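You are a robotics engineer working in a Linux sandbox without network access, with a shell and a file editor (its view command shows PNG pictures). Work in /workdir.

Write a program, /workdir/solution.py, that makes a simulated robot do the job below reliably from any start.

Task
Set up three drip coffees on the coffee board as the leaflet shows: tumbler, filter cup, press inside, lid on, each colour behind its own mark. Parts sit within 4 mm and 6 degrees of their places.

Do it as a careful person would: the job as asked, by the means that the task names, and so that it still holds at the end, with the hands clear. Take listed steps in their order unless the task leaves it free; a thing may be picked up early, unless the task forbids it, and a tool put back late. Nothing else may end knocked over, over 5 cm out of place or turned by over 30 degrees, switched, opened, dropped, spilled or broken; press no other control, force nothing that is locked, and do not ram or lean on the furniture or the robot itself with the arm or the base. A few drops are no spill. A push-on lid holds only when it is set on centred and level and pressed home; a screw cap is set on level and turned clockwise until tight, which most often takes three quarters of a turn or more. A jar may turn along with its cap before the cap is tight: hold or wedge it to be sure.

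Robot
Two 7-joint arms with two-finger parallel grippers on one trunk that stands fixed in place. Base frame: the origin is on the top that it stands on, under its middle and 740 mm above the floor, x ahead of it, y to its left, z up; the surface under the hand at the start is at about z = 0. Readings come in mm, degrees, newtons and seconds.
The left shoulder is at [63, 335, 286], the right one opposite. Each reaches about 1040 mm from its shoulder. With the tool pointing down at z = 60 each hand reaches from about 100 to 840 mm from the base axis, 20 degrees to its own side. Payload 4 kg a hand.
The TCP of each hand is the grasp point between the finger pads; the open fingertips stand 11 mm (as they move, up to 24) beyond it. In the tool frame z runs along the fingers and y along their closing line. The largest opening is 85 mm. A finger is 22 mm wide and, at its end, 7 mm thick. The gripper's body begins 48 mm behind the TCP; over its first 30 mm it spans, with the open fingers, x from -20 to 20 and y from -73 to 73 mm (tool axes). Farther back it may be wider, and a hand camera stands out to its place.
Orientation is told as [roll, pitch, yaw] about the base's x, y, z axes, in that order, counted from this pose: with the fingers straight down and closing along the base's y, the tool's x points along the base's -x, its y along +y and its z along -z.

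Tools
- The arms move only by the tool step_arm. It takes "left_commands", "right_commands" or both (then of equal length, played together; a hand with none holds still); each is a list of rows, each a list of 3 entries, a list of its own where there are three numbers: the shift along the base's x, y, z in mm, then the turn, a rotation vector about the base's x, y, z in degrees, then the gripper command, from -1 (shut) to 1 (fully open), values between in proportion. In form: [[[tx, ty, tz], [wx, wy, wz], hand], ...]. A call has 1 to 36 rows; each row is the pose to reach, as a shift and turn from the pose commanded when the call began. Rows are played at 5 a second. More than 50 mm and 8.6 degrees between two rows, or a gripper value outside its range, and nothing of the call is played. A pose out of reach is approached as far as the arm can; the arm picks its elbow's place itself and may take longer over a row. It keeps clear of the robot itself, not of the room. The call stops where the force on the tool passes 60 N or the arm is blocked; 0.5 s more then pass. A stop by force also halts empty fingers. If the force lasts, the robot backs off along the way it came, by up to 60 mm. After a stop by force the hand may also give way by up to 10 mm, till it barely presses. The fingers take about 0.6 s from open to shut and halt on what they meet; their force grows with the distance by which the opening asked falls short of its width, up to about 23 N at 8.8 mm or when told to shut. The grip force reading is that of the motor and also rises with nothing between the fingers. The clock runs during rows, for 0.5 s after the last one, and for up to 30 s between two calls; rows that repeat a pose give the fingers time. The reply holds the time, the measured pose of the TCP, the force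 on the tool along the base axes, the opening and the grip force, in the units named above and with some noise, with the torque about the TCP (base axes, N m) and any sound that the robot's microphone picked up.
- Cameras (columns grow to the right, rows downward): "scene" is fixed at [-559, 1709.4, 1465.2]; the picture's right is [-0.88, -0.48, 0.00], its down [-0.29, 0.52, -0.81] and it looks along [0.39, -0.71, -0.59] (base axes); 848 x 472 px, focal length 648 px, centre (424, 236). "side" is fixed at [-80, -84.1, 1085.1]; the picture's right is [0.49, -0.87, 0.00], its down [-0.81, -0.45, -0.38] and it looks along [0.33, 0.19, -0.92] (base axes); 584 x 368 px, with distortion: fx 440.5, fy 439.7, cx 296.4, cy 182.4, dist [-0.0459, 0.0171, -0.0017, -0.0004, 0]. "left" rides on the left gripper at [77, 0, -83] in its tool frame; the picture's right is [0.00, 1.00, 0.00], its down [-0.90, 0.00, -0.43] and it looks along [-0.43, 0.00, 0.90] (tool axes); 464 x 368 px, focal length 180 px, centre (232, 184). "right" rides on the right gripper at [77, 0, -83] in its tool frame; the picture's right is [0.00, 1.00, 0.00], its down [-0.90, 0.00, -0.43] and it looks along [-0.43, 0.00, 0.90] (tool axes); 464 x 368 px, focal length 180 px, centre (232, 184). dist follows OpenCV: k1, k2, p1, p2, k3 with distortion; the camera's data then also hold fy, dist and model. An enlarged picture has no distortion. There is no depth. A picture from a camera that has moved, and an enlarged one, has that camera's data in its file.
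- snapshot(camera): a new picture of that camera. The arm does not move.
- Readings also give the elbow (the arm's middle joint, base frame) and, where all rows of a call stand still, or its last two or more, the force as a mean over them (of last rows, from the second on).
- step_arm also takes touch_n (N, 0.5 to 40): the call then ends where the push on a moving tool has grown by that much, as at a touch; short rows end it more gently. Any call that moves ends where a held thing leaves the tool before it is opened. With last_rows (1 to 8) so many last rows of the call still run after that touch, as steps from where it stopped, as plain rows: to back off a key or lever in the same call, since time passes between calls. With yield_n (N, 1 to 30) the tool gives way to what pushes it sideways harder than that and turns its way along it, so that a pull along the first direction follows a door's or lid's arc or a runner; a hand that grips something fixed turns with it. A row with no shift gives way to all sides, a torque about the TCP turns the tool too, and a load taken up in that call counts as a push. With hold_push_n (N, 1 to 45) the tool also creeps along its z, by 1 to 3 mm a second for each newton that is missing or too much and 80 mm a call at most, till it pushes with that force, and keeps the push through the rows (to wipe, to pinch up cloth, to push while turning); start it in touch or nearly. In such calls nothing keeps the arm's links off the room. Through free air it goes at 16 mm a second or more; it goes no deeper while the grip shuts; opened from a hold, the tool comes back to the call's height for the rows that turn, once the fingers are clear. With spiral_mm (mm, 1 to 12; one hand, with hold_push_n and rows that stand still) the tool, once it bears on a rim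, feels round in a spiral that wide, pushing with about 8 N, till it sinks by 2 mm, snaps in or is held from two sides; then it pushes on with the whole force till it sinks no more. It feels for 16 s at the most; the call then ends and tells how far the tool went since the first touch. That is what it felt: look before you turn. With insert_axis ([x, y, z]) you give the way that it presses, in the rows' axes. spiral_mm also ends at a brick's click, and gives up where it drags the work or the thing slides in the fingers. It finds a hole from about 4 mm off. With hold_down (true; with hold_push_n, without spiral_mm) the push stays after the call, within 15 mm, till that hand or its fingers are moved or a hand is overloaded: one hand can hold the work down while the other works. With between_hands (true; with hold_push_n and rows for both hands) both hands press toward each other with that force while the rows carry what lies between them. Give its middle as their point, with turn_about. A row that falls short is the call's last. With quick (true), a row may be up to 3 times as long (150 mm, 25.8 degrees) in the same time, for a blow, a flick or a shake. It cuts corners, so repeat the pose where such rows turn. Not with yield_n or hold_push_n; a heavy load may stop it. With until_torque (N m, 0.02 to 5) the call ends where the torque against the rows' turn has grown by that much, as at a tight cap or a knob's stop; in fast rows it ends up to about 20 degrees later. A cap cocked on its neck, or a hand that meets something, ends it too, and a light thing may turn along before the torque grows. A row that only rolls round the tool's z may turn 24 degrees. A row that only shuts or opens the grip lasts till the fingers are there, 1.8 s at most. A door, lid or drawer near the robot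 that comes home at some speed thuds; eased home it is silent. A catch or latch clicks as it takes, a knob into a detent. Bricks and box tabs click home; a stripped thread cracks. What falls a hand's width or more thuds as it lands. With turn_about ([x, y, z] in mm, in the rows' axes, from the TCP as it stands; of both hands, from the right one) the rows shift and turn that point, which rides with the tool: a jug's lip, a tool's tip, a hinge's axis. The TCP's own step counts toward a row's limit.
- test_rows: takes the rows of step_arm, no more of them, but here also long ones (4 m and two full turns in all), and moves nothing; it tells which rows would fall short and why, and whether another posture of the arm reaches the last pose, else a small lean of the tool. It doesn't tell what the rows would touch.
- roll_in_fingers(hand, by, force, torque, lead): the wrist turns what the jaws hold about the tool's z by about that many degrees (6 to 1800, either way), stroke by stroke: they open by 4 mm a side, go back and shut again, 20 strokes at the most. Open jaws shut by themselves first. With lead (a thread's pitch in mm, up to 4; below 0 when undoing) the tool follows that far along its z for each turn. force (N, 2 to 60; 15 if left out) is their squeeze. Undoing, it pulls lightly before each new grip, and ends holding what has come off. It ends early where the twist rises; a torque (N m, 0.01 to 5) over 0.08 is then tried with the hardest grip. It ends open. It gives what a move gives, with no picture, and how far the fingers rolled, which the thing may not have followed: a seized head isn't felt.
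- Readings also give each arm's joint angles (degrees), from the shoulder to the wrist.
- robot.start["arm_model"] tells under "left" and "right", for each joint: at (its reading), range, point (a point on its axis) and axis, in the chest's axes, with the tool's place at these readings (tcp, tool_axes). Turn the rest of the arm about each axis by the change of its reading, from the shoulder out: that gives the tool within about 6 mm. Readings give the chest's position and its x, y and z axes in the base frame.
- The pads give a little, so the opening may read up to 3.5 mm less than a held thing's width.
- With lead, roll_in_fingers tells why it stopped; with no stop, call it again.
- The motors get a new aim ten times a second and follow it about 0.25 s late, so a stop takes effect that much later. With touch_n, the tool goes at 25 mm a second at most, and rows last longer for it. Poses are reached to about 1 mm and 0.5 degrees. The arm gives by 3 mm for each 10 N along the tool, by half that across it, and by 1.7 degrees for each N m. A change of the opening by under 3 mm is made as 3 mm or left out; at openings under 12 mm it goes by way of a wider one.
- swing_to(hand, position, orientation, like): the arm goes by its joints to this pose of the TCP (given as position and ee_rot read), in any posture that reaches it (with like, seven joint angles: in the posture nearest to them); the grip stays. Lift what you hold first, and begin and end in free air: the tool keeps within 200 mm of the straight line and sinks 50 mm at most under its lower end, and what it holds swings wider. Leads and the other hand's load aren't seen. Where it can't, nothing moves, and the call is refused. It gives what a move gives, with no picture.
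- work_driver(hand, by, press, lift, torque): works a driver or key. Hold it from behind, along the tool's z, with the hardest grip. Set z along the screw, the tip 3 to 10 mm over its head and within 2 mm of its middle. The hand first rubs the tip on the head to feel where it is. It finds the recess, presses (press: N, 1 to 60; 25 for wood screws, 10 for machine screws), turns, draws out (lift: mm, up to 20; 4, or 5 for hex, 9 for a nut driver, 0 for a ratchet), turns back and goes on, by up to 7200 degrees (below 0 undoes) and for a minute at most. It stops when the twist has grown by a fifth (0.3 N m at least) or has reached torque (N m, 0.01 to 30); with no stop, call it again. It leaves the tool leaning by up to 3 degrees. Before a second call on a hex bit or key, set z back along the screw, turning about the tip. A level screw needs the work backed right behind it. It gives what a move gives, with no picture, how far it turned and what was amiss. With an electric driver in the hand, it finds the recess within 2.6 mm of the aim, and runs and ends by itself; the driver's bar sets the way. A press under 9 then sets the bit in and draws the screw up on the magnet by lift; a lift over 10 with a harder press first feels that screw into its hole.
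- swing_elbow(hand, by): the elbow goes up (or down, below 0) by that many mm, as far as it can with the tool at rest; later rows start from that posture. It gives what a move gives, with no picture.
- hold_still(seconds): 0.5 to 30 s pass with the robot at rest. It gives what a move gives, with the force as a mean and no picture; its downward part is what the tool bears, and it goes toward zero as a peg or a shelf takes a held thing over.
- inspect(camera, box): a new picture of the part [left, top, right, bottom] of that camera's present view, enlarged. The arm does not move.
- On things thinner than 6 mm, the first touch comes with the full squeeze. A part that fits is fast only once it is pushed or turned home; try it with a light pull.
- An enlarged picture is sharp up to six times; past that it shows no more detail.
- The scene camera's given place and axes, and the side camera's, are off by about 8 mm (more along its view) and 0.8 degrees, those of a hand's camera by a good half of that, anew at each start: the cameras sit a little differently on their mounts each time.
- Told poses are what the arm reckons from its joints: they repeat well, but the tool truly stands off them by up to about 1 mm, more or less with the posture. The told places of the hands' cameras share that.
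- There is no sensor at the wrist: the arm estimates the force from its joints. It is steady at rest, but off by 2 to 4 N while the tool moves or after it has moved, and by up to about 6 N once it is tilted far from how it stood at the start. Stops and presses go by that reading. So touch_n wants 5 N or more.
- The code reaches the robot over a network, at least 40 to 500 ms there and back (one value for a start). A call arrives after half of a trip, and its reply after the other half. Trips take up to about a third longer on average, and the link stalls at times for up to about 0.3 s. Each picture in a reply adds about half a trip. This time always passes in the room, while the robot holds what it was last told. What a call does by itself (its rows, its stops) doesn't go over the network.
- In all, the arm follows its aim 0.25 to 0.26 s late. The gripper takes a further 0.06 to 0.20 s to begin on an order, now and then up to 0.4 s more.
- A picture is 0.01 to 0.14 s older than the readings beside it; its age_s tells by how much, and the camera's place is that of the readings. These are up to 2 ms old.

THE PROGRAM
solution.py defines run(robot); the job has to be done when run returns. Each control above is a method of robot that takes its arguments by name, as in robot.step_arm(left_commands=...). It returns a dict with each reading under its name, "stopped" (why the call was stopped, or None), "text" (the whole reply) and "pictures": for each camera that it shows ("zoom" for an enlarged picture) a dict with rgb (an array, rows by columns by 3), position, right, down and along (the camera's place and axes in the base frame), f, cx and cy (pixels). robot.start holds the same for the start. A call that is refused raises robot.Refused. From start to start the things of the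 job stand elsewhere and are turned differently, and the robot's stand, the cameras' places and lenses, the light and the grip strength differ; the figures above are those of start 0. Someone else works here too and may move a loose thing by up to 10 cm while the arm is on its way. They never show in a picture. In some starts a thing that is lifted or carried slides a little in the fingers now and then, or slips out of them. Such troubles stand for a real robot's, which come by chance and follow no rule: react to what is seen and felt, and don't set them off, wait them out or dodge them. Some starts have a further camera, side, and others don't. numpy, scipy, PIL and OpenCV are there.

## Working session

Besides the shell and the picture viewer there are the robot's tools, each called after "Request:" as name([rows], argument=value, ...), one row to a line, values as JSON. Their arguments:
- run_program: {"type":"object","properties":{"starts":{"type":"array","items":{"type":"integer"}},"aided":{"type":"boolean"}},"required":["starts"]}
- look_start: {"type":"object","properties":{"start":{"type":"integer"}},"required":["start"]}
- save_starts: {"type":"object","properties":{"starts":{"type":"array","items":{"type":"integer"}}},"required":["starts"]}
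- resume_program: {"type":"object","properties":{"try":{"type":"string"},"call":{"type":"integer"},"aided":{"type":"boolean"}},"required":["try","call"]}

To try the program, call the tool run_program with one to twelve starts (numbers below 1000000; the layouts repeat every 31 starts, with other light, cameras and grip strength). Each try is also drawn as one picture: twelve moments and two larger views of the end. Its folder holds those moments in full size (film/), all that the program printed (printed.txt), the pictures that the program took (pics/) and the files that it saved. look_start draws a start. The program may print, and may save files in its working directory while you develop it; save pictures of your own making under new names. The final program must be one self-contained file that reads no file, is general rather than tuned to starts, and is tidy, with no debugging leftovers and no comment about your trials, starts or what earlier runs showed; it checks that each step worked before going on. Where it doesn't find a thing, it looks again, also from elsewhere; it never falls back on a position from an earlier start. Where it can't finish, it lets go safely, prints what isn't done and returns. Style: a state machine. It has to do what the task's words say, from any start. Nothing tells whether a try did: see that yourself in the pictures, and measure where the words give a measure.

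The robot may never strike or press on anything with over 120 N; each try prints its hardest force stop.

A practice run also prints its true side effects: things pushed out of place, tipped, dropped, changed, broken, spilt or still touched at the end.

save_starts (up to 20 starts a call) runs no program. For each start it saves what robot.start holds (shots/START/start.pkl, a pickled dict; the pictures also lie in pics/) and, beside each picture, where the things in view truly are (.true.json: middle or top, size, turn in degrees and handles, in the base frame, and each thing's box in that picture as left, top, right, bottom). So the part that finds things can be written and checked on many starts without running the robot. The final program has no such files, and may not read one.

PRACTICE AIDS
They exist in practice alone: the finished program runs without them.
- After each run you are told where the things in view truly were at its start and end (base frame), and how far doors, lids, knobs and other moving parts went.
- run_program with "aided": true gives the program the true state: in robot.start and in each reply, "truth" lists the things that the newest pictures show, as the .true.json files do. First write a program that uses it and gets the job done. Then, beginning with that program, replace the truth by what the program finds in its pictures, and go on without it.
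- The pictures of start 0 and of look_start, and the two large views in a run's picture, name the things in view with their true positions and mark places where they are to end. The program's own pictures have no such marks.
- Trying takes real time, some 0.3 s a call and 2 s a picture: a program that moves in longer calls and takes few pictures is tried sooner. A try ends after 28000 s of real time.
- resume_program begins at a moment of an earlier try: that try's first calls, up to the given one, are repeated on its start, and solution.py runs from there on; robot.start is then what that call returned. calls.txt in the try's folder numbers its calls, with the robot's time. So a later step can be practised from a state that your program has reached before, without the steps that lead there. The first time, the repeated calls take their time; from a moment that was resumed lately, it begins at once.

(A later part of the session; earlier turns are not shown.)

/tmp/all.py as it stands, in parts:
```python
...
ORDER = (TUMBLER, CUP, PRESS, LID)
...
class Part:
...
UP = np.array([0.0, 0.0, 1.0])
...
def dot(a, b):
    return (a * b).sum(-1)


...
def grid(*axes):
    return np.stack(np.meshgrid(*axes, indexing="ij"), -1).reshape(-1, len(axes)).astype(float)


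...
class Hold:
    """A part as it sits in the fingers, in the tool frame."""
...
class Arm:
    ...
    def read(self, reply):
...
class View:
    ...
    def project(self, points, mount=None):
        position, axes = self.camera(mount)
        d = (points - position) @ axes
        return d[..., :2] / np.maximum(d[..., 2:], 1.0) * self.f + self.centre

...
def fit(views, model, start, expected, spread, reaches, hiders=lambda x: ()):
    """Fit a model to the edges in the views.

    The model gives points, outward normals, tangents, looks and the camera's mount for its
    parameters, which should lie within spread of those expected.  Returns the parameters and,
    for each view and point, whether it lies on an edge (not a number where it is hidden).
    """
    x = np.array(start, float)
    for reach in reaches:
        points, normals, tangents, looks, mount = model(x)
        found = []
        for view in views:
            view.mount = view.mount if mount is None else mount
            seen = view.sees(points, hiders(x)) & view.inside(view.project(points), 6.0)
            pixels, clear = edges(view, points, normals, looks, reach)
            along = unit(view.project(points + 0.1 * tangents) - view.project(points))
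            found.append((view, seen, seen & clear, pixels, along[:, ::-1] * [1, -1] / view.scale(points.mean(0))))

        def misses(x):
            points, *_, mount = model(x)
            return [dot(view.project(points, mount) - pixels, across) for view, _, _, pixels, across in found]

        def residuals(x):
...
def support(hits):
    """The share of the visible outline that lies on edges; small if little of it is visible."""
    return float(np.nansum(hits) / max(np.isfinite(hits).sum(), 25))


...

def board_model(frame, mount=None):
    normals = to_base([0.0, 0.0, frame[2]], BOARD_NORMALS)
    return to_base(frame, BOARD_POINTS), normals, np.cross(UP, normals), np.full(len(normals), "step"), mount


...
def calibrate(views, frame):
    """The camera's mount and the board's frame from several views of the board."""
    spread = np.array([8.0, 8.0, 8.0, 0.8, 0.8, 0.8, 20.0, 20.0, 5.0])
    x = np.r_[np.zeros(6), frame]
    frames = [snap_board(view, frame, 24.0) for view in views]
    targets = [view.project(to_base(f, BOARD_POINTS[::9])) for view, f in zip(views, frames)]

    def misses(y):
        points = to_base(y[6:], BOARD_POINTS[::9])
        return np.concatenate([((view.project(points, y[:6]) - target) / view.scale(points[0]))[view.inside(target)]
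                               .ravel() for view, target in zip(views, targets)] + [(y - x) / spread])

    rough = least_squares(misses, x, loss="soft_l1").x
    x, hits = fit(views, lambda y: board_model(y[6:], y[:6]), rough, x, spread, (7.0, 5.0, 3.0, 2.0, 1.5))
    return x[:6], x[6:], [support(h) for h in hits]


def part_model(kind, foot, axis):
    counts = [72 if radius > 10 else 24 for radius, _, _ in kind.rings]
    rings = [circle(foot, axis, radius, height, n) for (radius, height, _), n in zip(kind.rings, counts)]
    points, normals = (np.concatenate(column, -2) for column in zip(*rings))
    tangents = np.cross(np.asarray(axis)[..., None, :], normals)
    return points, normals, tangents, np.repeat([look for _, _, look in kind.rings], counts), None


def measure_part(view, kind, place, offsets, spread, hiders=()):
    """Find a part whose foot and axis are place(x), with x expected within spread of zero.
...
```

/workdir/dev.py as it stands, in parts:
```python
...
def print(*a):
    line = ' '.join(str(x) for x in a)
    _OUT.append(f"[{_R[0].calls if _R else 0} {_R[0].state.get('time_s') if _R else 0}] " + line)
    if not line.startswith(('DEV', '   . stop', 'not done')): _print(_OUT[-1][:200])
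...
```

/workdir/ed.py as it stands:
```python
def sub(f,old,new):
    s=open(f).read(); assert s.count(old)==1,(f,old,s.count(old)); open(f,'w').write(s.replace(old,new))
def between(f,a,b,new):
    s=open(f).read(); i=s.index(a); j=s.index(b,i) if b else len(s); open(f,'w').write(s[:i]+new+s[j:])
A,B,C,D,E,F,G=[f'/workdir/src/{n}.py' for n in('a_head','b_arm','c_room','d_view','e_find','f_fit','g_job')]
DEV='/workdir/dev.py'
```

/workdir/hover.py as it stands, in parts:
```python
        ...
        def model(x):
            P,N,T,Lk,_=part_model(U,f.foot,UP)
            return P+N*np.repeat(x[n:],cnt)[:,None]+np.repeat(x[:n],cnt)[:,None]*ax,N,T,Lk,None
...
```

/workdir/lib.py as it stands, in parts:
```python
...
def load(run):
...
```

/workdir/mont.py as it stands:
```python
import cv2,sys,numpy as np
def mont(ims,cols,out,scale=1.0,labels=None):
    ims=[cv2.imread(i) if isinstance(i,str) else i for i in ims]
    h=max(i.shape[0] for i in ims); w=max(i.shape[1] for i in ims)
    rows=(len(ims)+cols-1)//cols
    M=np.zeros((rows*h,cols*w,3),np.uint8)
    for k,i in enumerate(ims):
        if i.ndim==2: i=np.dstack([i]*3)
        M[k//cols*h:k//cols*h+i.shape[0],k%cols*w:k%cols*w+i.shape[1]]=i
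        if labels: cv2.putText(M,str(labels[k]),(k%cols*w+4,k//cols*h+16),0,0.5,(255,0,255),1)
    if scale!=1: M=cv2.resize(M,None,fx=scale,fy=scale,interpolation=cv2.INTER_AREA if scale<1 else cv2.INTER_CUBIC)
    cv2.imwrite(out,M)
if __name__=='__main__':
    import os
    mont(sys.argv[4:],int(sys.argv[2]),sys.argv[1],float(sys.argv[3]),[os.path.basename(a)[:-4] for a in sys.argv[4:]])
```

```bash
cd /workdir && cp -r src src_v1 && cat lib.py && cat evalhold.py && cat finalerr.py && cat judge.py && ls runs | tail -60 | tr '\n' ' '
```

```text
import pickle,json,glob,time,sys,os
from mont import mont
_src=''.join(open(f'/workdir/src/{n}.py').read() for n in('a_head','b_arm','c_room','d_view','e_find','f_fit','f_g_fallen') if os.path.exists(f'/workdir/src/{n}.py'))
exec(compile(_src,'/tmp/all.py','exec')); open('/tmp/all.py','w').write(_src)
np.set_printoptions(precision=1,suppress=True,linewidth=170)
class Rb: pass
def load(run):
    L=pickle.load(open(f'/workdir/runs/{run}/log.pkl','rb'))
    rb=Rb(); rb.start=dict(L[0]['st'],pictures={n:{'f':179.5,'rgb':np.zeros((368,464))} for n in('left','right')}); arms=[Arm(rb,'left'),Arm(rb,'right')]
    V=[]
    for l in L[1:]:
        if l['camera'] not in('left','right'): continue
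        for a in arms: a.read(l['st'])
        pic=dict(l['pic']); pic['rgb']=cv2.imdecode(pic['png'],1)
        v=View(pic,arms[l['camera']=='right'],arms); v.log=l; V.append(v)
    return arms,V,L
def truth_of(L):
    T={}
    for l in L[:9]:
        for t in l['truth'] or []: T[(t['name'],tuple(t['centre']))]=t
    return list(T.values())
def bgr(v): return v.rgb[...,::-1].astype('u1').copy()

def draw(v,P,col=(255,0,255),im=None,hide=()):
    im=bgr(v) if im is None else im
    ok=v.sees(P,hide)
    for u in v.project(P[ok]): cv2.circle(im,tuple(np.int32((u-.5)*16)),8,col,-1,cv2.LINE_AA,4)
    return im
from hough import *
import hough
D=[d for d in known(sys.argv[1:]) if d[2]]
rng=np.random.default_rng(0); ims=[]
for k in ORDER:
  DD=[d for d in D if d[1].kind is k and d[0].slid<2]
  for where in('align','set_down'):
    for pert in(0,1):
        E=[];S=[]
        for v,p,_,run in [d for d in DD if where in d[0].log['tag']][:30]:
            tcp,A=v.tool; h0=Hold(p,(p.foot-tcp)@A,p.axis@A)
            d=rng.uniform(-1,1,3)*[3,3,0]*pert; a=np.radians(h0.lean+d[2]); ax=np.array([np.sin(a),0,-np.cos(a)])
            h1=Hold(p,h0.foot+ax*(d[1]+3*pert)+[d[0]*float(os.environ.get('X',.2)),0,0],ax)
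            h,s=measure_hold(v,h1); E.append([*(h.foot-h0.foot),h.lean-h0.lean]); S.append(s)
            if (abs(E[-1][0])>1.5 or abs(E[-1][3])>3) and len(ims)<12:
                q=Part(k,None,tcp+A@h.foot,A@h.axis); im=draw(v,part_model(k,q.foot,q.axis)[0],hide=[q] if k is not TUMBLER else ())
                cv2.putText(im,f"{run[4:]} {v.log['call']} p{pert} {np.array(E[-1])}",(4,360),0,.5,(255,255,255)); ims.append(im)
        E=np.array(E)
        if len(E): print(k.name,where,pert,len(E),'mean',E.mean(0),'sd',E.std(0),'max',abs(E).max(0),'score',np.round(np.percentile(S,[0,50]),2).tolist())
if ims: mont(ims,4,'v/a.png',.9)
import pickle,sys,glob,numpy as np
np.set_printoptions(precision=1,suppress=True,linewidth=170)
Z={'tumbler':51,'cup':117,'press':127,'lid':159}; PAR={'cup':'tumbler','press':'cup','lid':'cup'}
E={k:[] for k in Z}; U={k:[] for k in PAR}
for run in sys.argv[1:]:
    L=pickle.load(open(f'{run}/log.pkl','rb')); last={}; b=None
    for l in L:
        for t in l['truth'] or []:
            if 'board' in t['name']: b=t
    a=np.radians(b['yaw']); R=np.array([[np.cos(a),-np.sin(a)],[np.sin(a),np.cos(a)]]); S=[np.array(b['centre'][:2])+R@[x,8] for x in(-105,0,105)]
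    for l in L:
        for t in l['truth'] or []:
            for k,z in Z.items():
                for i,s in enumerate(S):
                    if k in t['name'] and abs(t['centre'][2]-z)<2 and np.linalg.norm(t['centre'][:2]-s)<9: last[k,i]=(np.array(t['centre'][:2])-s,t['tilt'])
    if len(last)<12: continue
    for (k,i),(e,t) in last.items():
        E[k].append(np.linalg.norm(e))
        if k in PAR: U[k].append(np.linalg.norm(e-last[PAR[k],i][0]))
    w=max(last,key=lambda q:np.linalg.norm(last[q][0]))
    print(run[5:],'worst',w,round(np.linalg.norm(last[w][0]),1),'tilt',max(t for e,t in last.values()),[last[k,w[1]][0] for k in Z] if np.linalg.norm(last[w][0])>2.4 else '')
for k in Z: print(k,'slot rms',np.sqrt(np.mean(np.square(E[k]))).round(2),np.sort(E[k])[-4:],*(('| parent rms',np.sqrt(np.mean(np.square(U[k]))).round(2),np.sort(U[k])[-4:]) if k in PAR else ()))
"""Offsets from the 'truly, at the end' lines, pasted on stdin as: start | board x y yaw | kind x y z ..."""
import sys,re,numpy as np
for line in sys.stdin:
    m=re.search(r'coffee board middle \[(.*?)\], turned (\S+)',line)
    if not m: continue
    c=np.array(eval(m[1])); a=np.radians(float(m[2])); R=np.array([[np.cos(a),-np.sin(a)],[np.sin(a),np.cos(a)]]); S=[c[:2]+R@[x,8] for x in(-105,0,105)]
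    Z={'tumbler':51,'cup':117,'press':127,'lid':159}; got={}
    for k,p in re.findall(r'(tumbler|cup|press|lid) middle \[(.*?)\]',line):
        p=np.array(eval(p)); i=int(np.argmin([np.linalg.norm(p[:2]-s) for s in S])); got[k,i]=np.linalg.norm(np.r_[p[:2]-S[i],p[2]-Z[k]])
    w=max(got,key=got.get); print(line.split()[0],len(got),'worst',w,round(got[w],1))
010_start20 010_start22 010_start26 010_start4 010_start9 011_start10 011_start11 011_start12 011_start14 011_start15 011_start16 011_start22 011_start3 011_start5 011_start6 011_start7 011_start8 012_start17 012_start18 012_start19 012_start21 012_start23 012_start24 013_start25 013_start27 013_start28 014_start27 015_start25 016_start25 016_start28 016_start29 016_start30 017_start29 018_start101 018_start102 018_start103 018_start104 018_start105 019_start106 019_start107 019_start108 019_start109 020_start110 020_start111 020_start112 020_start113 020_start114 020_start115 021_start1000 021_start1001 021_start1002 021_start1003 021_start1004 021_start1005 021_start1006 021_start1007 021_start1008 021_start1009 022_start1001 022_start1007 
```

```bash
cd /workdir && cat src/c_room.py
```

```text
# ------------------------------------------------------- the room and the ways

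YAWS = np.arange(0.0, 360.0, 15.0)
LEAST_GAP = 4.0
OVERHEAD = 340.0                        # a height of the TCP that clears all on the table


@dataclass(eq=False)
class Plan:
    """How one part is taken, and where it goes."""
    cost: float
    arm: Arm
    hold: Hold
    yaw: float
    foot: np.ndarray
    slot: int


def routes(start, end, low, empty):
    """Corners of routes between two polar poses, from this height up, with their prices, the plainest first."""
    middle = float(bearing(heading(end[0]) + heading(start[0]) + heading(0.0) * 1.5))
    start[0], end[0] = middle + wrap(start[0] - middle), middle + wrap(end[0] - middle)
    found = []
    for rise in (0, 25, 50, 80, 120, 160, 210, 270, 330):
        if rise and low + rise > 420.0:
            break
        plain = start + np.array([0, 0, 1 / 3, 2 / 3, 1, 1])[:, None] * (end - start)
        plain[1:5, 2] = np.maximum(low + rise, np.repeat([start[2], end[2]], 2))
        found.append((rise / 60, plain))
        for bulge, early in itertools.product((60, -60, 130, -130), (0, 1)):
            corners = plain.copy()
            corners[2 - early:4 + early, 1] += bulge
            found.append((rise / 60 + abs(bulge) / 90 + 2 * early, corners))
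        for radius in (340.0, 250.0, 180.0):
            corners = plain.copy()
            corners[2:4, :2] = (start[0], radius), (end[0], radius)
            found.append((rise / 60 + 800 / radius, corners))
    if empty and max(abs(start[4]), abs(end[4])) > 10:
        upright = np.ones((6, 5))
        upright[1:5, 4] = 0.0
        found += [(price + 0.7, corners * upright) for price, corners in found]
    return sorted(found, key=lambda route: route[0])


class Room:
    """What is known to stand about, and the poses and ways that keep clear of it."""

    def __init__(self, arms):
        self.arms = arms
        self.wall = None                # bearing and distance of the table's edge at the wall
        self.leaflet = None             # [x, y, yaw], its y axis pointing to its back
        self.board = None               # [x, y, yaw], its y axis pointing away from the marks
        self.marks = ("first", "second", "third")   # the colour of each mark, once it is read
        self.table = None               # a polygon that is known to be table
        self.parts = []

    def other(self, arm):
        return next(a for a in self.arms if a is not arm)

    def slot(self, index, z=0.0):
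        return to_base(self.board, at_height(RECESSES, z))[index]

    def stack(self, index):
        return sorted((part for part in self.parts if part.slot == index), key=lambda part: part.kind.seat)

    def wanted(self):
        """The steps of the leaflet that are not done, in their order, as (kind, slot)."""
        return [(kind, slot) for kind in ORDER for slot in range(3)
                if not any(part.kind is kind and part.seated for part in self.stack(slot))]

    def fitting(self, kind, slot):
        """The parts that can be used for a step."""
        return ([part for part in self.stack(slot) if part.kind is kind]
                or [part for part in self.parts if part.kind is kind and part.slot is None
                    and part.colour in (None, self.marks[slot])])

    def explains(self, point):
        """Whether a known part stands at a point of the table."""
        return any(norm((part.middle - point)[:2]) < part.kind.radius + 12 for part in self.parts)

    def missing(self):
        """The parts that are not known, as (kind, colour)."""
        missing = [(kind, colour if kind.coloured else None) for kind in ORDER for colour in COLOURS]
        for part in self.parts:
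            missing.remove((part.kind, part.colour))
        return missing

    def add(self, part):
        """Note a part that was found; a loose one of the same sort that it must be is dropped."""
        if part is None or any(norm(known.middle - part.middle) < 30 for known in self.parts):
            return
        same = [known for known in self.parts if known.name == part.name]
        loose = [known for known in same if known.slot is None]
        if len(same) >= (1 if part.kind.coloured else 3):
            if not loose:
                return
            self.parts.remove(min(loose, key=lambda known: norm(known.foot - part.foot)))
        self.parts.append(part)

    def place(self, kind, slot):
        """Where the foot of a part belongs: on what takes it, and a little inwards if that is off the recess."""
        under = [part for part in self.stack(slot) if part.kind is (TUMBLER if kind is CUP else CUP)]
        off = at_height(under[0].foot - self.slot(slot), 0.0) if under and kind is not TUMBLER else np.zeros(3)
        return self.slot(slot, kind.seat) + off - unit(off) * np.clip((norm(off) - 1.0) / 2, 0.0, 0.7)

    def move_board(self, frame):
        """Take the board, and what stands on it, to be at a new frame."""
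        for part in self.parts:
            if part.slot is not None:
                part.foot = to_base(frame, to_frame(self.board, part.foot)[None])[0]
        self.board = frame

    def board_gap(self, points):
        return box_gap(to_frame(self.board, points), (*-BOARD_HALF, -50.0), (*BOARD_HALF, BOARD_TOP))

    def leaflet_gap(self, points):
        local = to_frame(self.leaflet, points)
        face = unit(np.array([0.0, -LEAFLET_TOP, LEAFLET_RUN]))
        return np.maximum(box_gap(local, (*-LEAFLET_HALF, -50.0), (*LEAFLET_HALF, LEAFLET_TOP)),
                          (local + [0.0, LEAFLET_HALF[1], 0.0]) @ face)

    def gap(self, points, skip=()):
        """Distance of points from the furniture, the mast and the parts."""
        gaps = [box_gap(points, *MAST_BRACKET)] + [rod_gap(points, a, b) - r for a, b, r in MAST]
        if self.wall is not None:
            gaps.append(self.wall[1] - 15.0 - points @ heading(self.wall[0]))
        if self.leaflet is not None:
            gaps.append(self.leaflet_gap(points) - 8.0)
        if self.board is not None and "board" not in skip:
            gaps.append(self.board_gap(points))
        gaps += [part_gap(points, part) for part in self.parts if part not in skip]
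        return np.min(gaps, 0)

    def clearance(self, arm, poses, opening, hold=None, skip=(), resting=False):
        """The least distance of the arm and its load from anything else, for each pose.

        With resting, the other arm is taken to stand at its place of rest.
        """
        balls = hand_balls(opening)
        hand = len(balls)
        if hold is not None:
            balls, skip = np.vstack([balls, hold.balls()]), (*skip, hold.part)
        points, radii = from_tool(poses, balls[:, :3]), balls[:, 3]
        p = arm.posture(poses)
        wrist, elbow = p["wrist"][..., None, :], p["elbow"][..., None, :]
        own = np.minimum(rod_gap(points, arm.shoulder * [1, 1, 0], arm.shoulder) - 48.0,
                         rod_gap(points, arm.shoulder, elbow) - 58.0) - radii
        table = points[..., :hand, 2] - radii[:hand] + 8.0
        share = np.linspace(0, 0.75, 4)[:, None]
        points = np.concatenate([points, elbow + share * (wrist - elbow),
                                 elbow + share[1:] * (arm.shoulder - elbow)], -2)
        radii = np.concatenate([radii, np.full(7, 80.0)])
        other = self.other(arm)
        rods = other.rods(other.rest if resting else None)
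        gaps = np.min([self.gap(points, skip)] + [rod_gap(points, a, b) - r for a, b, r in rods], 0)
        return np.min([(gaps - radii).min(-1), own.min(-1), table.min(-1)], 0)

    def cost(self, arm, poses, opening, **known):
        """How awkward poses are; infinite where they are out of reach or not clear."""
        cost = arm.strain(poses)
        within = np.isfinite(cost)
        if within.any():
            gap = self.clearance(arm, poses[within], opening, **known)
            cost[within] += np.where(gap < LEAST_GAP, np.inf, 2.0 * np.clip(1 - gap / 35.0, 0, 1) ** 2)
        return cost

    def over_things(self, poses, hold):
        """How far a held part travels over other things."""
        below = at_height(from_tool(poses, hold.foot[None])[:, 0], 4.0)
        over = self.gap(below, (hold.part,)) < hold.part.kind.radius
        return norm(np.diff(below, axis=0)) @ over[1:]

    def ways(self, arm, start, goal, opening, hold=None, **known):
        """Clear ways (up, across, down) between two poses, the best first.

        An empty hand goes high; a load is carried low and round other things.
        """
        ends = self.clearance(arm, np.array([start, goal]), opening, hold, **known)
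        found = []
        low = (min if hold else max)(start[2], goal[2])
        for price, corners in routes(arm.polar(start), arm.polar(goal), low, hold is None):
            while found and found[0][0] <= price + 0.5:
                yield found.pop(0)[1]
            legs = [arm.sweep(a, b) for a, b in zip(corners, corners[1:])]
            legs = [legs[0], np.vstack(legs[1:-1]), legs[-1]]
            poses = np.vstack(legs)
            if not arm.passes(poses):
                continue
            gap = self.clearance(arm, poses, opening, hold, **known)
            marks = from_tool(poses, np.array([np.zeros(3), LENS]))
            wanted = np.min([ends[i] - 1 + 0.15 * norm(marks - marks[i]).max(-1) for i in (0, -1)], 0).clip(None, 30.0)
            if (gap >= np.minimum(wanted, 8.0)).all():
                price += np.max(wanted - gap).clip(0) / 4 + (self.over_things(poses, hold) / 50 if hold else 0.0)
                found.append((price, [leg for leg in legs if np.ptp(leg, axis=0).max() > 0.3]))
                found.sort(key=lambda way: way[0])
        for _, legs in found:
            yield legs

    def choose_rest(self, arm):
        """A pose of rest, folded up high and turned away from the work."""
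        angles = np.arange(-150.0, 151.0, 10.0)
        poses = np.column_stack([at_height(arm.shoulder + 250.0 * heading(angles), OVERHEAD + 20),
                                 angles - 180.0, 0 * angles])
        away = np.abs(angles - np.sign(arm.shoulder[1]) * 65.0)
        if self.wall is not None:
            away += np.where(poses[:, :3] @ heading(self.wall[0]) > self.wall[1] - 170.0, 500.0, 0.0)
        away += np.where(np.abs(poses[:, 1]) < abs(arm.shoulder[1]), 300.0, 0.0)
        return poses[np.argmin(away)]

    def viewpoints(self, arm, point, height, turn=None, side=0):
        """Poses at about this height that show a point from above, the best first.

        With turn, the wrist is rolled about so far; with side (1 or -1), the camera is to a side of the board's line.
        """
        dx, dy, lift, yaw = grid(*[(-160, -80, -40, 0, 40, 80, 160)] * 2, (0, 60, 130), YAWS).T
        poses = np.column_stack([point[0] + dx, point[1] + dy, height + lift, yaw, 0 * yaw])
        poses = poses[in_view(poses, point)]
        sight = unit(from_tool(poses, LENS[None])[:, 0] - point)
        price = 12.0 * (1 - sight @ unit(UP + 0.4 * side * heading(self.board[2] + 90.0))) + (poses[:, 2] - height) / 70
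        roll = arm.posture(poses)["roll"]
        price += np.abs(roll - arm.roll) / 300 if turn is None else np.abs(roll - turn) / 25
        best = np.argsort(price + arm.strain(poses))[:400]
        price = price[best] + self.cost(arm, poses[best], FULL_OPEN, resting=True)
        return [poses[best[i]] for i in np.argsort(price)[:12] if np.isfinite(price[i])]

    def taking(self, hold, yaws):
        """Poses to take a part at: hovering, and round it."""
        part, side = hold.part, heading(np.asarray(yaws) + 90.0)
        foot = part.foot + part.grip.height * side * (side @ part.axis)[..., None]
        grasp = hold.pose(foot, yaws, np.degrees(np.arctan2(heading(yaws) @ part.axis, part.axis[2])))
        return moved(grasp, UP * (part.overlap + 38.0)), grasp

    def setting(self, hold, foot, yaws):
        """Poses to set a part down at: with the place in sight, just over it, and down."""
        part, kind = hold.part, hold.part.kind
        down = hold.pose(foot + UP * kind.drop(hold.tilt), yaws, hold.tilt)
        entry = kind.entry if foot[2] > 1 else 0.0
        height, aside = 32.0 if foot[2] > BOARD_TOP else part.overlap + 20.0, 0.0
        if not part.astray:
            lens = from_tool(hold.pose(np.zeros(3), 180.0), LENS[None])[0]
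            slope = min((lens[0] - r) / (lens[2] - low) for r, low, _ in kind.outline)
            aside = max(0.0, lens[0] - slope * (lens[2] + height) + 30.0)
        sight = moved(down, UP * (entry + height) + aside * heading(yaws))
        return sight, moved(down, UP * (entry + 10.0)), down

    def taking_costs(self, arm, hold, yaws):
        part = hold.part
        skip = (part, *(self.stack(part.slot) if part.slot is not None else ()))
        hover, grasp = self.taking(hold, yaws)
        askew = np.abs(heading(yaws + 90.0) @ part.axis)
        cost = np.where(askew < 0.22, (askew / 0.12) ** 2, np.inf)
        cost += self.cost(arm, np.array([hover, (hover + grasp) / 2, grasp]), part.opening, skip=skip,
                          resting=True).max(0)
        return cost + sum((abs(lean - hold.lean) < 3) + 2.0 * (np.abs(wrap(yaws - yaw)) < 20)
                          for tried, lean, yaw in part.tried if tried is arm)

    def setting_costs(self, arm, hold, foot, slot):
        skip = ("board", *self.stack(slot)) if slot is not None else ()
        sight, over, down = self.setting(hold, foot, YAWS)
        grip = hold.part.grip
        passing = moved(over, UP * 22.0)
        carried = self.cost(arm, np.array([sight, (sight + passing) / 2, passing]), grip.width, hold=hold,
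                            skip=skip, resting=True).max(0)
        opened = self.cost(arm, np.array([moved(down, UP * 70.0), over, down]), grip.release,
                           skip=(*skip, hold.part), resting=True).max(0)
        return np.maximum(carried, opened)

    def grasps(self, part, foot, slot):
        """Ways to bring a part to a foot, as (cost, arm, hold, yaw to take, yaw to set), the best first."""
        found, yaws = [], YAWS + bearing(part.axis)
        for arm, hold in itertools.product(self.arms, Hold.choices(part)):
            if part.kind is PRESS and (slot is not None or part.slot is not None) and abs(hold.lean) > 10:
                continue
            take = self.taking_costs(arm, hold, yaws)
            if np.isfinite(take).any():
                put = self.setting_costs(arm, hold, foot, slot)
                _, grasp = self.taking(hold, yaws)
                steep = np.maximum(np.abs(grasp[:, 4]), abs(hold.lean + hold.tilt)) / 22.0
                across = max(0.0, -part.foot[1] / arm.shoulder[1])
                total = (take + put.min() + steep ** 2 + np.abs(arm.posture(grasp)["roll"]) / 900.0 + 3.0 * across
                         + 25.0 * (abs(hold.tilt) > part.grip.slack + 1))
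                found += [(total[i], arm, hold, yaws[i], YAWS[put.argmin()])
                          for i in np.argsort(total)[:3] if np.isfinite(total[i])]
        return sorted(found, key=lambda way: way[0])

    def plan(self, part, foot, slot):
        """The best of these for which there is a clear way there and on, or None."""
        for cost, arm, hold, yaw, onward in self.grasps(part, foot, slot)[:12]:
            hover, _ = self.taking(hold, yaw)
            sight, _, _ = self.setting(hold, foot, onward)
            there = self.ways(arm, arm.rest, hover, part.opening, resting=True)
            on = self.ways(arm, hover, sight, part.grip.width, hold=hold, resting=True)
            if next(there, None) is not None and next(on, None) is not None:
                return Plan(cost, arm, hold, yaw, foot, slot)
        return None

    def free_spots(self, part):
        """Free places on the table, among the things that stand on it, the nearest first."""
        spots = at_height(grid(np.arange(100, 700, 40), np.arange(-700, 700, 40)), 0.0)
        inside = np.array([cv2.pointPolygonTest(self.table, spot[:2], True) > 0 for spot in spots])
        bases = np.min([norm(spots - arm.shoulder * [1, 1, 0]) for arm in self.arms], 0)
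        free = self.gap(spots + 15.0 * UP, (part,)) - part.kind.radius
        price = norm(spots - part.foot) / 150 + 3 * np.clip(1 - free / 90, 0, 1) + np.clip(330 - bases, 0, None) / 25
        return [spots[i] for i in np.argsort(price) if inside[i] and free[i] > 30]

    def plan_aside(self, part):
        """Bring a part to a free spot."""
        return next(filter(None, (self.plan(part, spot, None) for spot in self.free_spots(part)[:60:4])), None)

    def neighbours(self, part):
        """The loose parts that stand close to one, the nearest first."""
        gaps = {other: part_gap(part.middle, other) - part.kind.radius for other in self.parts
                if other is not part and other.slot is None}
        return sorted((other for other in gaps if gaps[other] < 45.0), key=gaps.get)

    def plan_by_stages(self, part, foot, slot):
        """Bring a part to a free spot from which it can go on to its place."""
        for spot in self.free_spots(part)[:40:2]:
            origin = part.foot, part.slot
            part.foot, part.slot = spot, None
            onward = self.plan(part, foot, slot)
            part.foot, part.slot = origin
            plan = onward and self.plan(part, spot, None)
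            if plan:
                return plan
        return None
```

```bash
cd /workdir && grep -n "fit(\|board_model\|part_model" src/*.py | grep -v "^src/f_fit" ; cat > p.py <<'EOF'
from ed import *
sub(F,'''    The model gives points, outward normals, tangents, looks and the camera's mount for its
    parameters, which should lie within spread of those expected.  Returns the parameters and,
    for each view and point, whether it lies on an edge (not a number where it is hidden).
''','''    The model gives points, outward normals, tangents, looks and the camera's mount in each view for
    its parameters, which should lie within spread of those expected.  Returns the parameters and,
    for each view and point, whether it lies on an edge (not a number where it is hidden).
''')
sub(F,'''        points, normals, tangents, looks, mount = model(x)
        found = []
        for view in views:
''','''        points, normals, tangents, looks, mounts = model(x)
        found = []
        for view, mount in zip(views, mounts):
''')
sub(F,'''            points, *_, mount = model(x)
            return [dot(view.project(points, mount) - pixels, across) for view, _, _, pixels, across in found]
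''','''            points, *_, mounts = model(x)
            return [dot(view.project(points, mount) - pixels, across)
                    for mount, (view, _, _, pixels, across) in zip(mounts, found)]
''')
sub(F,'''def board_model(frame, mount=None):''','''def board_model(frame, mounts=(None,)):''')
sub(F,'''np.full(len(normals), "step"), mount
''','''np.full(len(normals), "step"), mounts
''')
sub(F,'''for _, _, look in kind.rings], counts), None
''','''for _, _, look in kind.rings], counts), (None,)
''')
sub(F,'''    """The camera's mount and the board's frame from several views of the board."""
''','''    """The camera's mount and the board's frame from several views of the board.

    The told place of the camera has a small error of its own in each view, which is kept out of the mount.
    """
''')
sub(F,'''    rough = least_squares(misses, x, loss="soft_l1").x
    x, hits = fit(views, lambda y: board_model(y[6:], y[:6]), rough, x, spread, (7.0, 5.0, 3.0, 2.0, 1.5))
    return x[:6], x[6:], [support(h) for h in hits]
''','''    def model(y):
        return board_model(y[6:9], y[:6] + np.pad(y[9:].reshape(-1, 3), ((0, 0), (0, 3))))

    rough, own = least_squares(misses, x, loss="soft_l1").x, np.zeros(3 * len(views))
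    x, hits = fit(views, model, np.r_[rough, own], np.r_[x, own], np.r_[spread, own + 0.3], (7.0, 5.0, 3.0, 2.0, 1.5))
    return x[:6], x[6:9], [support(h) for h in hits]
''')
EOF
python p.py && cat > calib3.py <<'EOF'
from lib import *
import re
def inhand(v,mount):
    k,foot,axis=v.log['holds'][v.arm.name]; kind=next(q for q in ORDER if q.name==k); v.mount=mount; tcp,axes=v.tool
    f0=foot*[1,0,1]
    x,s=measure_part(v,kind,lambda x:(tcp+(f0+x)@axes.T,axis@axes.T),grid([0],np.arange(-3,3.1,.75),np.arange(-4,4.1)),np.array([.5,3.,5.]))
    return x,s
out=[]
for run in sys.argv[1:]:
    try: arms,V,L=load(run); txt=open(f'runs/{run}/dev.txt').read()
    except Exception: continue
    for a in arms:
        c=re.findall(r'DEV calibrate %s (\[.*?\]) \[([-\d. ]+)\] (\[.*?\])'%a.name,txt)
        cv=[v for v in V if v.arm is a and 'calibrate' in v.log['tag'] and v.log['tag'].startswith('zoom')]
        hv=[v for v in V if v.arm is a and v.log['tag'].startswith('zoom<check_hold') and a.name in v.log['holds']]
        if len(c)!=1 or not hv or len(cv)>4: continue
        hv=hv[1::max(1,len(hv)//3)][:3]
        m,b=np.array(eval(c[0][0])),np.array(c[0][1].split(),float)
        t=time.process_time(); m2,b2,sc=calibrate(cv,b+[4,-3,1]); t=time.process_time()-t
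        r=[]
        for mm in (m,m2):
            h=[inhand(v,mm) for v in hv]; h=[x for x,s in h if s>.6]; r.append(np.median(h,0)[1] if h else np.nan)
        out.append(r); print(run,a.name,np.array(r),m2-m,b2-b,round(min(eval(c[0][2])),2),round(min(sc),2),round(t,1),flush=True)
print('rms',np.sqrt(np.nanmean(np.square(out),0)).round(2).tolist(),np.nanmax(np.abs(out),0))
EOF
(OMP_NUM_THREADS=1 python calib3.py $(ls runs | grep -E '^(018|019|022)') > /tmp/c1.txt 2>&1 &) ; OMP_NUM_THREADS=1 python calib3.py $(ls runs | grep -E '^(020|016|017)') > /tmp/c2.txt 2>&1; sleep 8; cat /tmp/c1.txt /tmp/c2.txt
```

```text
018_start101 left [-0.4 -0. ] [ 0.2 -1.  -0.4 -0.2  0.1 -0.2] [ 0.  -0.1  0.2] 0.93 0.97 2.3
018_start101 right [-0.1  0.1] [ 0.2  0.1  0.2  0.  -0.  -0. ] [-0.2 -0.1  0. ] 0.92 0.96 2.3
018_start102 left [-0.   0.1] [ 1.3 -0.6 -0.3 -0.1 -0.5  0.4] [ 0.1  0.  -0.5] 0.86 0.97 2.3
018_start102 right [0.1 0.6] [ 0.3 -0.3 -0.1 -0.1  0.  -0.3] [-0.  -0.   0.2] 0.98 0.98 2.1
018_start103 left [0.3 0.1] [ 0.3 -0.1 -0.  -0.  -0.2  0.2] [ 0.1  0.1 -0.3] 0.98 0.98 2.1
018_start103 right [-1.  -0.4] [ 0.5 -0.5 -0.4 -0.1  0.  -0.3] [0.  0.  0.3] 0.97 0.95 2.1
018_start104 left [-0.1 -0.1] [ 0.2  0.3 -0.   0.1 -0.1  0.1] [ 0.   0.  -0.1] 0.81 0.87 2.3
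018_start104 right [ 0.6 -0.1] [-1.   0.6  0.1  0.1  0.2  0.1] [ 0.  -0.1  0. ] 0.97 0.98 1.9
018_start105 left [ 0.1 -0. ] [-0.1  0.1 -0.2  0.  -0.   0.1] [ 0.1 -0.  -0.1] 0.97 0.97 2.1
018_start105 right [-0.3 -0.2] [ 0.1 -0.7 -0.3 -0.2  0.  -0.1] [0.  0.  0.1] 0.88 0.91 2.1
019_start106 left [0.3 0.5] [ 0.1  0.1  0.1  0.   0.  -0.1] [-0.  -0.   0.1] 0.98 0.98 2.2
019_start106 right [0.1 0.1] [-0.1 -0.3 -0.1 -0.1  0.  -0. ] [ 0. -0.  0.] 0.98 0.98 2.1
019_start107 left [ 0.1 -0.2] [ 0.3 -0.8 -0.4 -0.2 -0.2  0.3] [ 0.1 -0.  -0.3] 0.96 0.97 2.1
019_start107 right [0.5 0.3] [-0.4 -0.2 -0.1 -0.1  0.1 -0. ] [0.  0.1 0.1] 0.94 0.95 2.3
019_start108 left [ 0.1 -0.1] [-0.1  0.2  0.1  0.1 -0.   0.1] [ 0.  -0.  -0.1] 0.91 0.93 2.1
019_start108 right [-1.3  0. ] [ 0.6 -1.6 -0.6 -0.4  0.2 -0.7] [0.1 0.1 0.7] 0.89 0.94 2.1
019_start109 left [ 0.8 -0.1] [-1.1 -0.1 -0.  -0.   0.1  0.3] [ 0.   0.  -0.2] 0.98 0.98 2.1
019_start109 right [-1.3 -0.7] [ 0.2  0.6  0.3  0.1  0.1 -0.3] [-0.1 -0.1  0.4] 0.92 0.94 2.2
022_start1001 left [-1.7 -0.2] [ 0.9  0.2 -0.  -0.   0.2 -0.8] [ 0.  -0.3  0.7] 0.74 0.98 2.1
022_start1001 right [0.4 0.2] [ 0.   0.3  0.   0.1 -0.1  0.2] [ 0.1 -0.  -0.2] 0.96 0.97 2.2
022_start1007 left [-0.3 -0.2] [ 0.1 -0.1 -0.1 -0.  -0.  -0. ] [0.  0.  0.1] 0.94 0.93 2.1
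022_start1007 right [-0.4 -0.3] [-0.2 -1.2 -0.5 -0.3  0.1 -0.1] [0.1 0.1 0.2] 0.97 0.96 2.0
rms [0.65, 0.26] [1.7 0.7]
016_start25 left [-0.1  0.1] [-0.   0.1  0.1  0.   0.1 -0.2] [0.  0.  0.2] 0.99 0.99 2.3
016_start25 right [0.3 0.3] [-0.2  0.3 -0.   0.   0.1 -0.1] [-0.  -0.1  0.1] 0.96 0.98 2.3
016_start28 left [-0.2 -0.1] [ 0.   0.2  0.1  0.   0.  -0.1] [-0.   0.   0.1] 0.9 0.9 2.2
016_start28 right [0.6 0.2] [-0.1 -0.4 -0.1 -0.1 -0.1  0.3] [ 0.  -0.  -0.3] 0.98 0.98 2.1
016_start29 left [-0.3  0. ] [ 0.6 -0.3 -0.2 -0.1 -0.1 -0. ] [ 0.  0. -0.] 0.96 0.94 2.0
016_start29 right [ 0. -0.] [-0.2 -0.5 -0.2 -0.1  0.1 -0.1] [-0.   0.1  0.1] 0.98 0.98 2.1
016_start30 left [0.3 0.3] [ 0.1 -0.8 -0.3 -0.2 -0.   0. ] [-0.  -0.  -0.1] 0.98 1.0 2.3
016_start30 right [ 0.2 -0.2] [-0.7 -0.2 -0.2 -0.   0.2 -0. ] [ 0.  -0.1  0.1] 0.98 0.98 2.1
020_start110 left [0.1 0.3] [ 0.2  0.2  0.1  0.1  0.  -0.1] [0.  0.  0.1] 0.96 0.97 2.3
020_start110 right [-0.8  0.4] [ 0.9  0.  -0.1  0.   0.  -0.5] [0.1 0.1 0.5] 0.97 0.98 2.1
020_start111 left [0.7 0.3] [-0.6 -0.4 -0.2 -0.1  0.1  0.1] [-0.  0.  0.] 0.99 0.98 2.0
020_start111 right [ 0.4 -0.3] [-0.7 -0.6 -0.2 -0.1  0.   0.3] [-0.  -0.1 -0.3] 0.98 0.98 2.1
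020_start112 left [-0.1 -0.1] [ 0.1  0.2  0.   0.  -0.  -0. ] [ 0. -0. -0.] 0.95 0.96 2.0
020_start112 right [1.6 0.5] [-0.7  0.4  0.1  0.1 -0.1  0.5] [-0.1  0.  -0.5] 0.91 0.92 2.1
020_start113 left [-0.   0.3] [ 0.4 -0.1  0.1  0.  -0.  -0.1] [0.1 0.  0. ] 0.98 0.98 2.2
020_start113 right [ 0.2 -0.1] [-0.7  0.4  0.1  0.1  0.2 -0. ] [ 0. -0.  0.] 0.96 0.97 2.4
020_start114 left [-0.1  0.8] [ 0.5 -0.1 -0.  -0.   0.1 -0.4] [-0.1  0.1  0.4] 0.95 0.95 2.0
020_start114 right [0.3 0. ] [-0.3  0.4 -0.1  0.1  0.   0.1] [ 0.  -0.1 -0.1] 0.97 0.99 2.0
020_start115 left [-0.1  0.2] [ 0.2 -0.2 -0.3 -0.1  0.  -0.1] [0.1 0.1 0.1] 0.98 0.98 2.2
020_start115 right [0.6 0.3] [ 0.2  0.8  0.2  0.2 -0.2  0.3] [-0.1  0.1 -0.4] 0.97 0.96 2.2
rms [0.51, 0.3] [1.6 0.8]
```

```bash
cd /workdir && cat > holdtest.py <<'EOF'
from lib import *
def mh(view, hold, ys, sy):
    tcp, axes = view.tool
    kind, grip = hold.part.kind, hold.part.grip
    pinch = grip.height - grip.depth
    ways = np.array([np.cross(hold.axis, [0, 1, 0]), [0, 1, 0], -hold.axis])
    def in_tool(x):
        lean = np.radians(hold.lean + x[..., 3:])
        axis = np.sin(lean) * [1, 0, 0] - np.cos(lean) * UP
        return (hold.foot + pinch * hold.axis) * [1, 0, 1] + x[..., :3] @ ways - pinch * axis, axis
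    def place(x):
        foot, axis = in_tool(x)
        return tcp + foot @ axes.T, axis @ axes.T
    slides = np.arange(-6.0, hold.part.overlap)
    x, score = measure_part(view, kind, place, grid([0], ys, slides, [0]), np.array([0.2, sy, 5.0, 0.05]))
    fr=0
    if score < 0.7:
        offsets = grid(np.arange(-7, 7.1, 1.0), [0], slides[:20:2], np.arange(-15, 15.1, 3.0))
        free, better = measure_part(view, kind, place, offsets, np.array([2.0, sy, 2.0, 2.0]))
        if better > score + 0.22:
            x, score, fr = free, better, 1
    return x, score, fr
VAR={'old':([0],.4),'new':([-2,-1,0,1,2],1.0),'new2':([-2,-1,0,1,2],2.0)}
R={}
rng=np.random.default_rng(1)
for run in sys.argv[1:]:
    arms,V,L=load(run)
    hv=[v for v in V if v.log['tag'].startswith('zoom<check_hold') and v.arm.name in v.log['holds']]
    for v in hv[rng.integers(3)::3]:
        k,foot,axis=v.log['holds'][v.arm.name]; kind=next(q for q in ORDER if q.name==k)
        h=Hold(Part(kind,None,np.zeros(3)),foot,axis); m=v.log['mounts'][v.arm.name]
        v.mount=m; x0,s0,f0=mh(v,h,*VAR['new2'])
        if s0<.6 or f0: continue
        for dy in (0,1.5,2.5):
            v.mount=m+[dy*rng.choice([-1,1]),0,0,0,0,0]
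            for n,q in VAR.items():
                x,s,f=mh(v,h,*q); R.setdefault((k,dy,n),[]).append([x[0]-x0[0],x[2]-x0[2],x[3],s,f])
for key in sorted(R):
    a=np.array(R[key]); print(key,len(a),'max x,z,lean',abs(a[:,:3]).max(0),'rms z',np.sqrt(np.mean(a[:,1]**2)).round(2),'score min/med',a[:,3].min().round(2),np.median(a[:,3]).round(2),'free',int(a[:,4].sum()))
EOF
(OMP_NUM_THREADS=1 timeout 550 python holdtest.py $(ls runs | grep -E '^(019|022)') > /tmp/h1.txt 2>&1 &) ; OMP_NUM_THREADS=1 timeout 550 python holdtest.py $(ls runs | grep -E '^(020)') > /tmp/h2.txt 2>&1; sleep 15; cat /tmp/h1.txt /tmp/h2.txt
```

```text
('cup', 0, 'new') 12 max x,z,lean [0.  0.  0.2] rms z 0.0 score min/med 0.94 0.98 free 0
('cup', 0, 'new2') 12 max x,z,lean [0.  0.  0.2] rms z 0.0 score min/med 0.94 0.98 free 0
('cup', 0, 'old') 12 max x,z,lean [0.  0.  0.2] rms z 0.0 score min/med 0.94 0.98 free 0
('cup', 1.5, 'new') 12 max x,z,lean [0.  0.  0.2] rms z 0.02 score min/med 0.94 0.98 free 0
('cup', 1.5, 'new2') 12 max x,z,lean [0.  0.  0.2] rms z 0.02 score min/med 0.94 0.98 free 0
('cup', 1.5, 'old') 12 max x,z,lean [0.9 1.6 0.2] rms z 0.8 score min/med 0.25 0.97 free 0
('cup', 2.5, 'new') 12 max x,z,lean [0.1 0.1 0.2] rms z 0.03 score min/med 0.93 0.98 free 0
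('cup', 2.5, 'new2') 12 max x,z,lean [0.1 0.1 0.2] rms z 0.03 score min/med 0.93 0.98 free 0
('cup', 2.5, 'old') 12 max x,z,lean [6.7 5.  2.9] rms z 1.66 score min/med 0.22 0.71 free 2
('lid', 0, 'new') 12 max x,z,lean [0.1 0.  0. ] rms z 0.01 score min/med 0.79 0.91 free 0
('lid', 0, 'new2') 12 max x,z,lean [0. 0. 0.] rms z 0.0 score min/med 0.79 0.91 free 0
('lid', 0, 'old') 12 max x,z,lean [0.2 1.3 0. ] rms z 0.43 score min/med 0.65 0.91 free 0
('lid', 1.5, 'new') 12 max x,z,lean [0.1 0.1 0. ] rms z 0.02 score min/med 0.82 0.91 free 0
('lid', 1.5, 'new2') 12 max x,z,lean [0.2 0.1 0. ] rms z 0.03 score min/med 0.82 0.91 free 0
('lid', 1.5, 'old') 12 max x,z,lean [4.3 4.3 1.9] rms z 1.38 score min/med 0.45 0.83 free 1
('lid', 2.5, 'new') 12 max x,z,lean [0.5 2.4 0. ] rms z 0.71 score min/med 0.22 0.91 free 0
('lid', 2.5, 'new2') 12 max x,z,lean [0.5 2.5 0. ] rms z 0.71 score min/med 0.22 0.92 free 0
('lid', 2.5, 'old') 12 max x,z,lean [ 3.8 11.   6.1] rms z 3.82 score min/med 0.23 0.56 free 3
('press', 0, 'new') 13 max x,z,lean [0. 0. 0.] rms z 0.0 score min/med 0.66 0.89 free 0
('press', 0, 'new2') 13 max x,z,lean [0. 0. 0.] rms z 0.0 score min/med 0.66 0.89 free 0
('press', 0, 'old') 13 max x,z,lean [0.4 1.7 0. ] rms z 0.51 score min/med 0.42 0.89 free 0
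('press', 1.5, 'new') 13 max x,z,lean [0.1 0.1 0. ] rms z 0.06 score min/med 0.68 0.89 free 0
('press', 1.5, 'new2') 13 max x,z,lean [0.1 0.1 0. ] rms z 0.06 score min/med 0.68 0.89 free 0
('press', 1.5, 'old') 13 max x,z,lean [0.5 5.8 0. ] rms z 1.63 score min/med 0.37 0.87 free 0
('press', 2.5, 'new') 13 max x,z,lean [0.5 9.5 0. ] rms z 3.09 score min/med 0.34 0.85 free 0
('press', 2.5, 'new2') 13 max x,z,lean [0.5 5.8 0. ] rms z 1.6 score min/med 0.34 0.85 free 0
('press', 2.5, 'old') 13 max x,z,lean [0.4 7.2 0.8] rms z 2.53 score min/med 0.33 0.68 free 1
('tumbler', 0, 'new') 10 max x,z,lean [0.  0.  0.2] rms z 0.0 score min/med 0.63 0.84 free 0
('tumbler', 0, 'new2') 10 max x,z,lean [0.  0.  0.2] rms z 0.0 score min/med 0.62 0.84 free 0
('tumbler', 0, 'old') 10 max x,z,lean [0.  0.  0.2] rms z 0.01 score min/med 0.63 0.84 free 0
('tumbler', 1.5, 'new') 10 max x,z,lean [0.  0.1 0.2] rms z 0.04 score min/med 0.6 0.85 free 0
('tumbler', 1.5, 'new2') 10 max x,z,lean [0.  0.1 0.2] rms z 0.04 score min/med 0.61 0.85 free 0
('tumbler', 1.5, 'old') 10 max x,z,lean [0.7 1.9 0.2] rms z 0.6 score min/med 0.19 0.85 free 0
('tumbler', 2.5, 'new') 10 max x,z,lean [0.8 1.6 0.3] rms z 0.52 score min/med 0.22 0.84 free 0
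('tumbler', 2.5, 'new2') 10 max x,z,lean [0.1 0.3 0.3] rms z 0.11 score min/med 0.61 0.84 free 0
('tumbler', 2.5, 'old') 10 max x,z,lean [0.7 2.4 0.6] rms z 1.2 score min/med 0.11 0.39 free 1
('cup', 0, 'new') 12 max x,z,lean [0.  0.  0.1] rms z 0.0 score min/med 0.85 0.99 free 0
('cup', 0, 'new2') 12 max x,z,lean [0.  0.  0.1] rms z 0.0 score min/med 0.85 0.99 free 0
('cup', 0, 'old') 12 max x,z,lean [0.  0.  0.1] rms z 0.0 score min/med 0.85 0.98 free 0
('cup', 1.5, 'new') 12 max x,z,lean [0.  0.  0.1] rms z 0.01 score min/med 0.86 0.99 free 0
('cup', 1.5, 'new2') 12 max x,z,lean [0.  0.  0.1] rms z 0.01 score min/med 0.86 0.99 free 0
('cup', 1.5, 'old') 12 max x,z,lean [0.3 2.4 0.1] rms z 1.08 score min/med 0.26 0.98 free 0
('cup', 2.5, 'new') 12 max x,z,lean [0.1 3.4 0.1] rms z 1.0 score min/med 0.26 0.98 free 0
('cup', 2.5, 'new2') 12 max x,z,lean [0.1 3.5 0.1] rms z 1.0 score min/med 0.26 0.98 free 0
('cup', 2.5, 'old') 12 max x,z,lean [0.7 2.  0.1] rms z 1.21 score min/med 0.26 0.28 free 0
('lid', 0, 'new') 12 max x,z,lean [0. 0. 0.] rms z 0.01 score min/med 0.71 0.89 free 0
('lid', 0, 'new2') 12 max x,z,lean [0. 0. 0.] rms z 0.0 score min/med 0.71 0.88 free 0
('lid', 0, 'old') 12 max x,z,lean [0.1 0.1 0. ] rms z 0.04 score min/med 0.74 0.87 free 0
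('lid', 1.5, 'new') 12 max x,z,lean [0.1 0.1 0. ] rms z 0.06 score min/med 0.72 0.87 free 0
('lid', 1.5, 'new2') 12 max x,z,lean [0.1 0.1 0. ] rms z 0.06 score min/med 0.72 0.87 free 0
('lid', 1.5, 'old') 12 max x,z,lean [2.5 3.4 1.5] rms z 1.61 score min/med 0.23 0.73 free 2
('lid', 2.5, 'new') 12 max x,z,lean [0.7 3.6 0. ] rms z 1.47 score min/med 0.34 0.85 free 0
('lid', 2.5, 'new2') 12 max x,z,lean [0.7 3.5 0. ] rms z 1.44 score min/med 0.38 0.86 free 0
('lid', 2.5, 'old') 12 max x,z,lean [ 2.5 11.6  4.8] rms z 4.44 score min/med 0.21 0.43 free 2
('press', 0, 'new') 13 max x,z,lean [0.  0.  0.1] rms z 0.01 score min/med 0.75 0.92 free 0
('press', 0, 'new2') 13 max x,z,lean [0.  0.  0.1] rms z 0.0 score min/med 0.75 0.92 free 0
('press', 0, 'old') 13 max x,z,lean [0.  0.  0.1] rms z 0.01 score min/med 0.75 0.92 free 0
('press', 1.5, 'new') 13 max x,z,lean [0.1 0.1 0.1] rms z 0.04 score min/med 0.74 0.91 free 0
('press', 1.5, 'new2') 13 max x,z,lean [0.1 0.1 0.1] rms z 0.04 score min/med 0.74 0.91 free 0
('press', 1.5, 'old') 13 max x,z,lean [0.8 9.8 1.5] rms z 3.17 score min/med 0.33 0.88 free 2
('press', 2.5, 'new') 13 max x,z,lean [0.1 0.1 0. ] rms z 0.07 score min/med 0.73 0.9 free 0
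('press', 2.5, 'new2') 13 max x,z,lean [0.1 0.1 0. ] rms z 0.06 score min/med 0.75 0.9 free 0
('press', 2.5, 'old') 13 max x,z,lean [ 0.6 10.   0. ] rms z 5.14 score min/med 0.26 0.39 free 0
('tumbler', 0, 'new') 11 max x,z,lean [0.  0.  0.1] rms z 0.0 score min/med 0.62 0.81 free 0
('tumbler', 0, 'new2') 11 max x,z,lean [0.  0.  0.1] rms z 0.0 score min/med 0.62 0.81 free 0
('tumbler', 0, 'old') 11 max x,z,lean [0.  0.  0.1] rms z 0.0 score min/med 0.61 0.81 free 0
('tumbler', 1.5, 'new') 11 max x,z,lean [0.1 0.1 0.1] rms z 0.04 score min/med 0.61 0.81 free 0
('tumbler', 1.5, 'new2') 11 max x,z,lean [0.1 0.1 0.1] rms z 0.04 score min/med 0.61 0.81 free 0
('tumbler', 1.5, 'old') 11 max x,z,lean [0.1 1.8 0.1] rms z 0.53 score min/med 0.16 0.8 free 0
('tumbler', 2.5, 'new') 11 max x,z,lean [0.3 0.4 0.1] rms z 0.12 score min/med 0.62 0.84 free 0
('tumbler', 2.5, 'new2') 11 max x,z,lean [0.3 0.4 0.1] rms z 0.12 score min/med 0.62 0.84 free 0
('tumbler', 2.5, 'old') 11 max x,z,lean [0.5 3.6 0.2] rms z 1.62 score min/med 0.15 0.62 free 1
```

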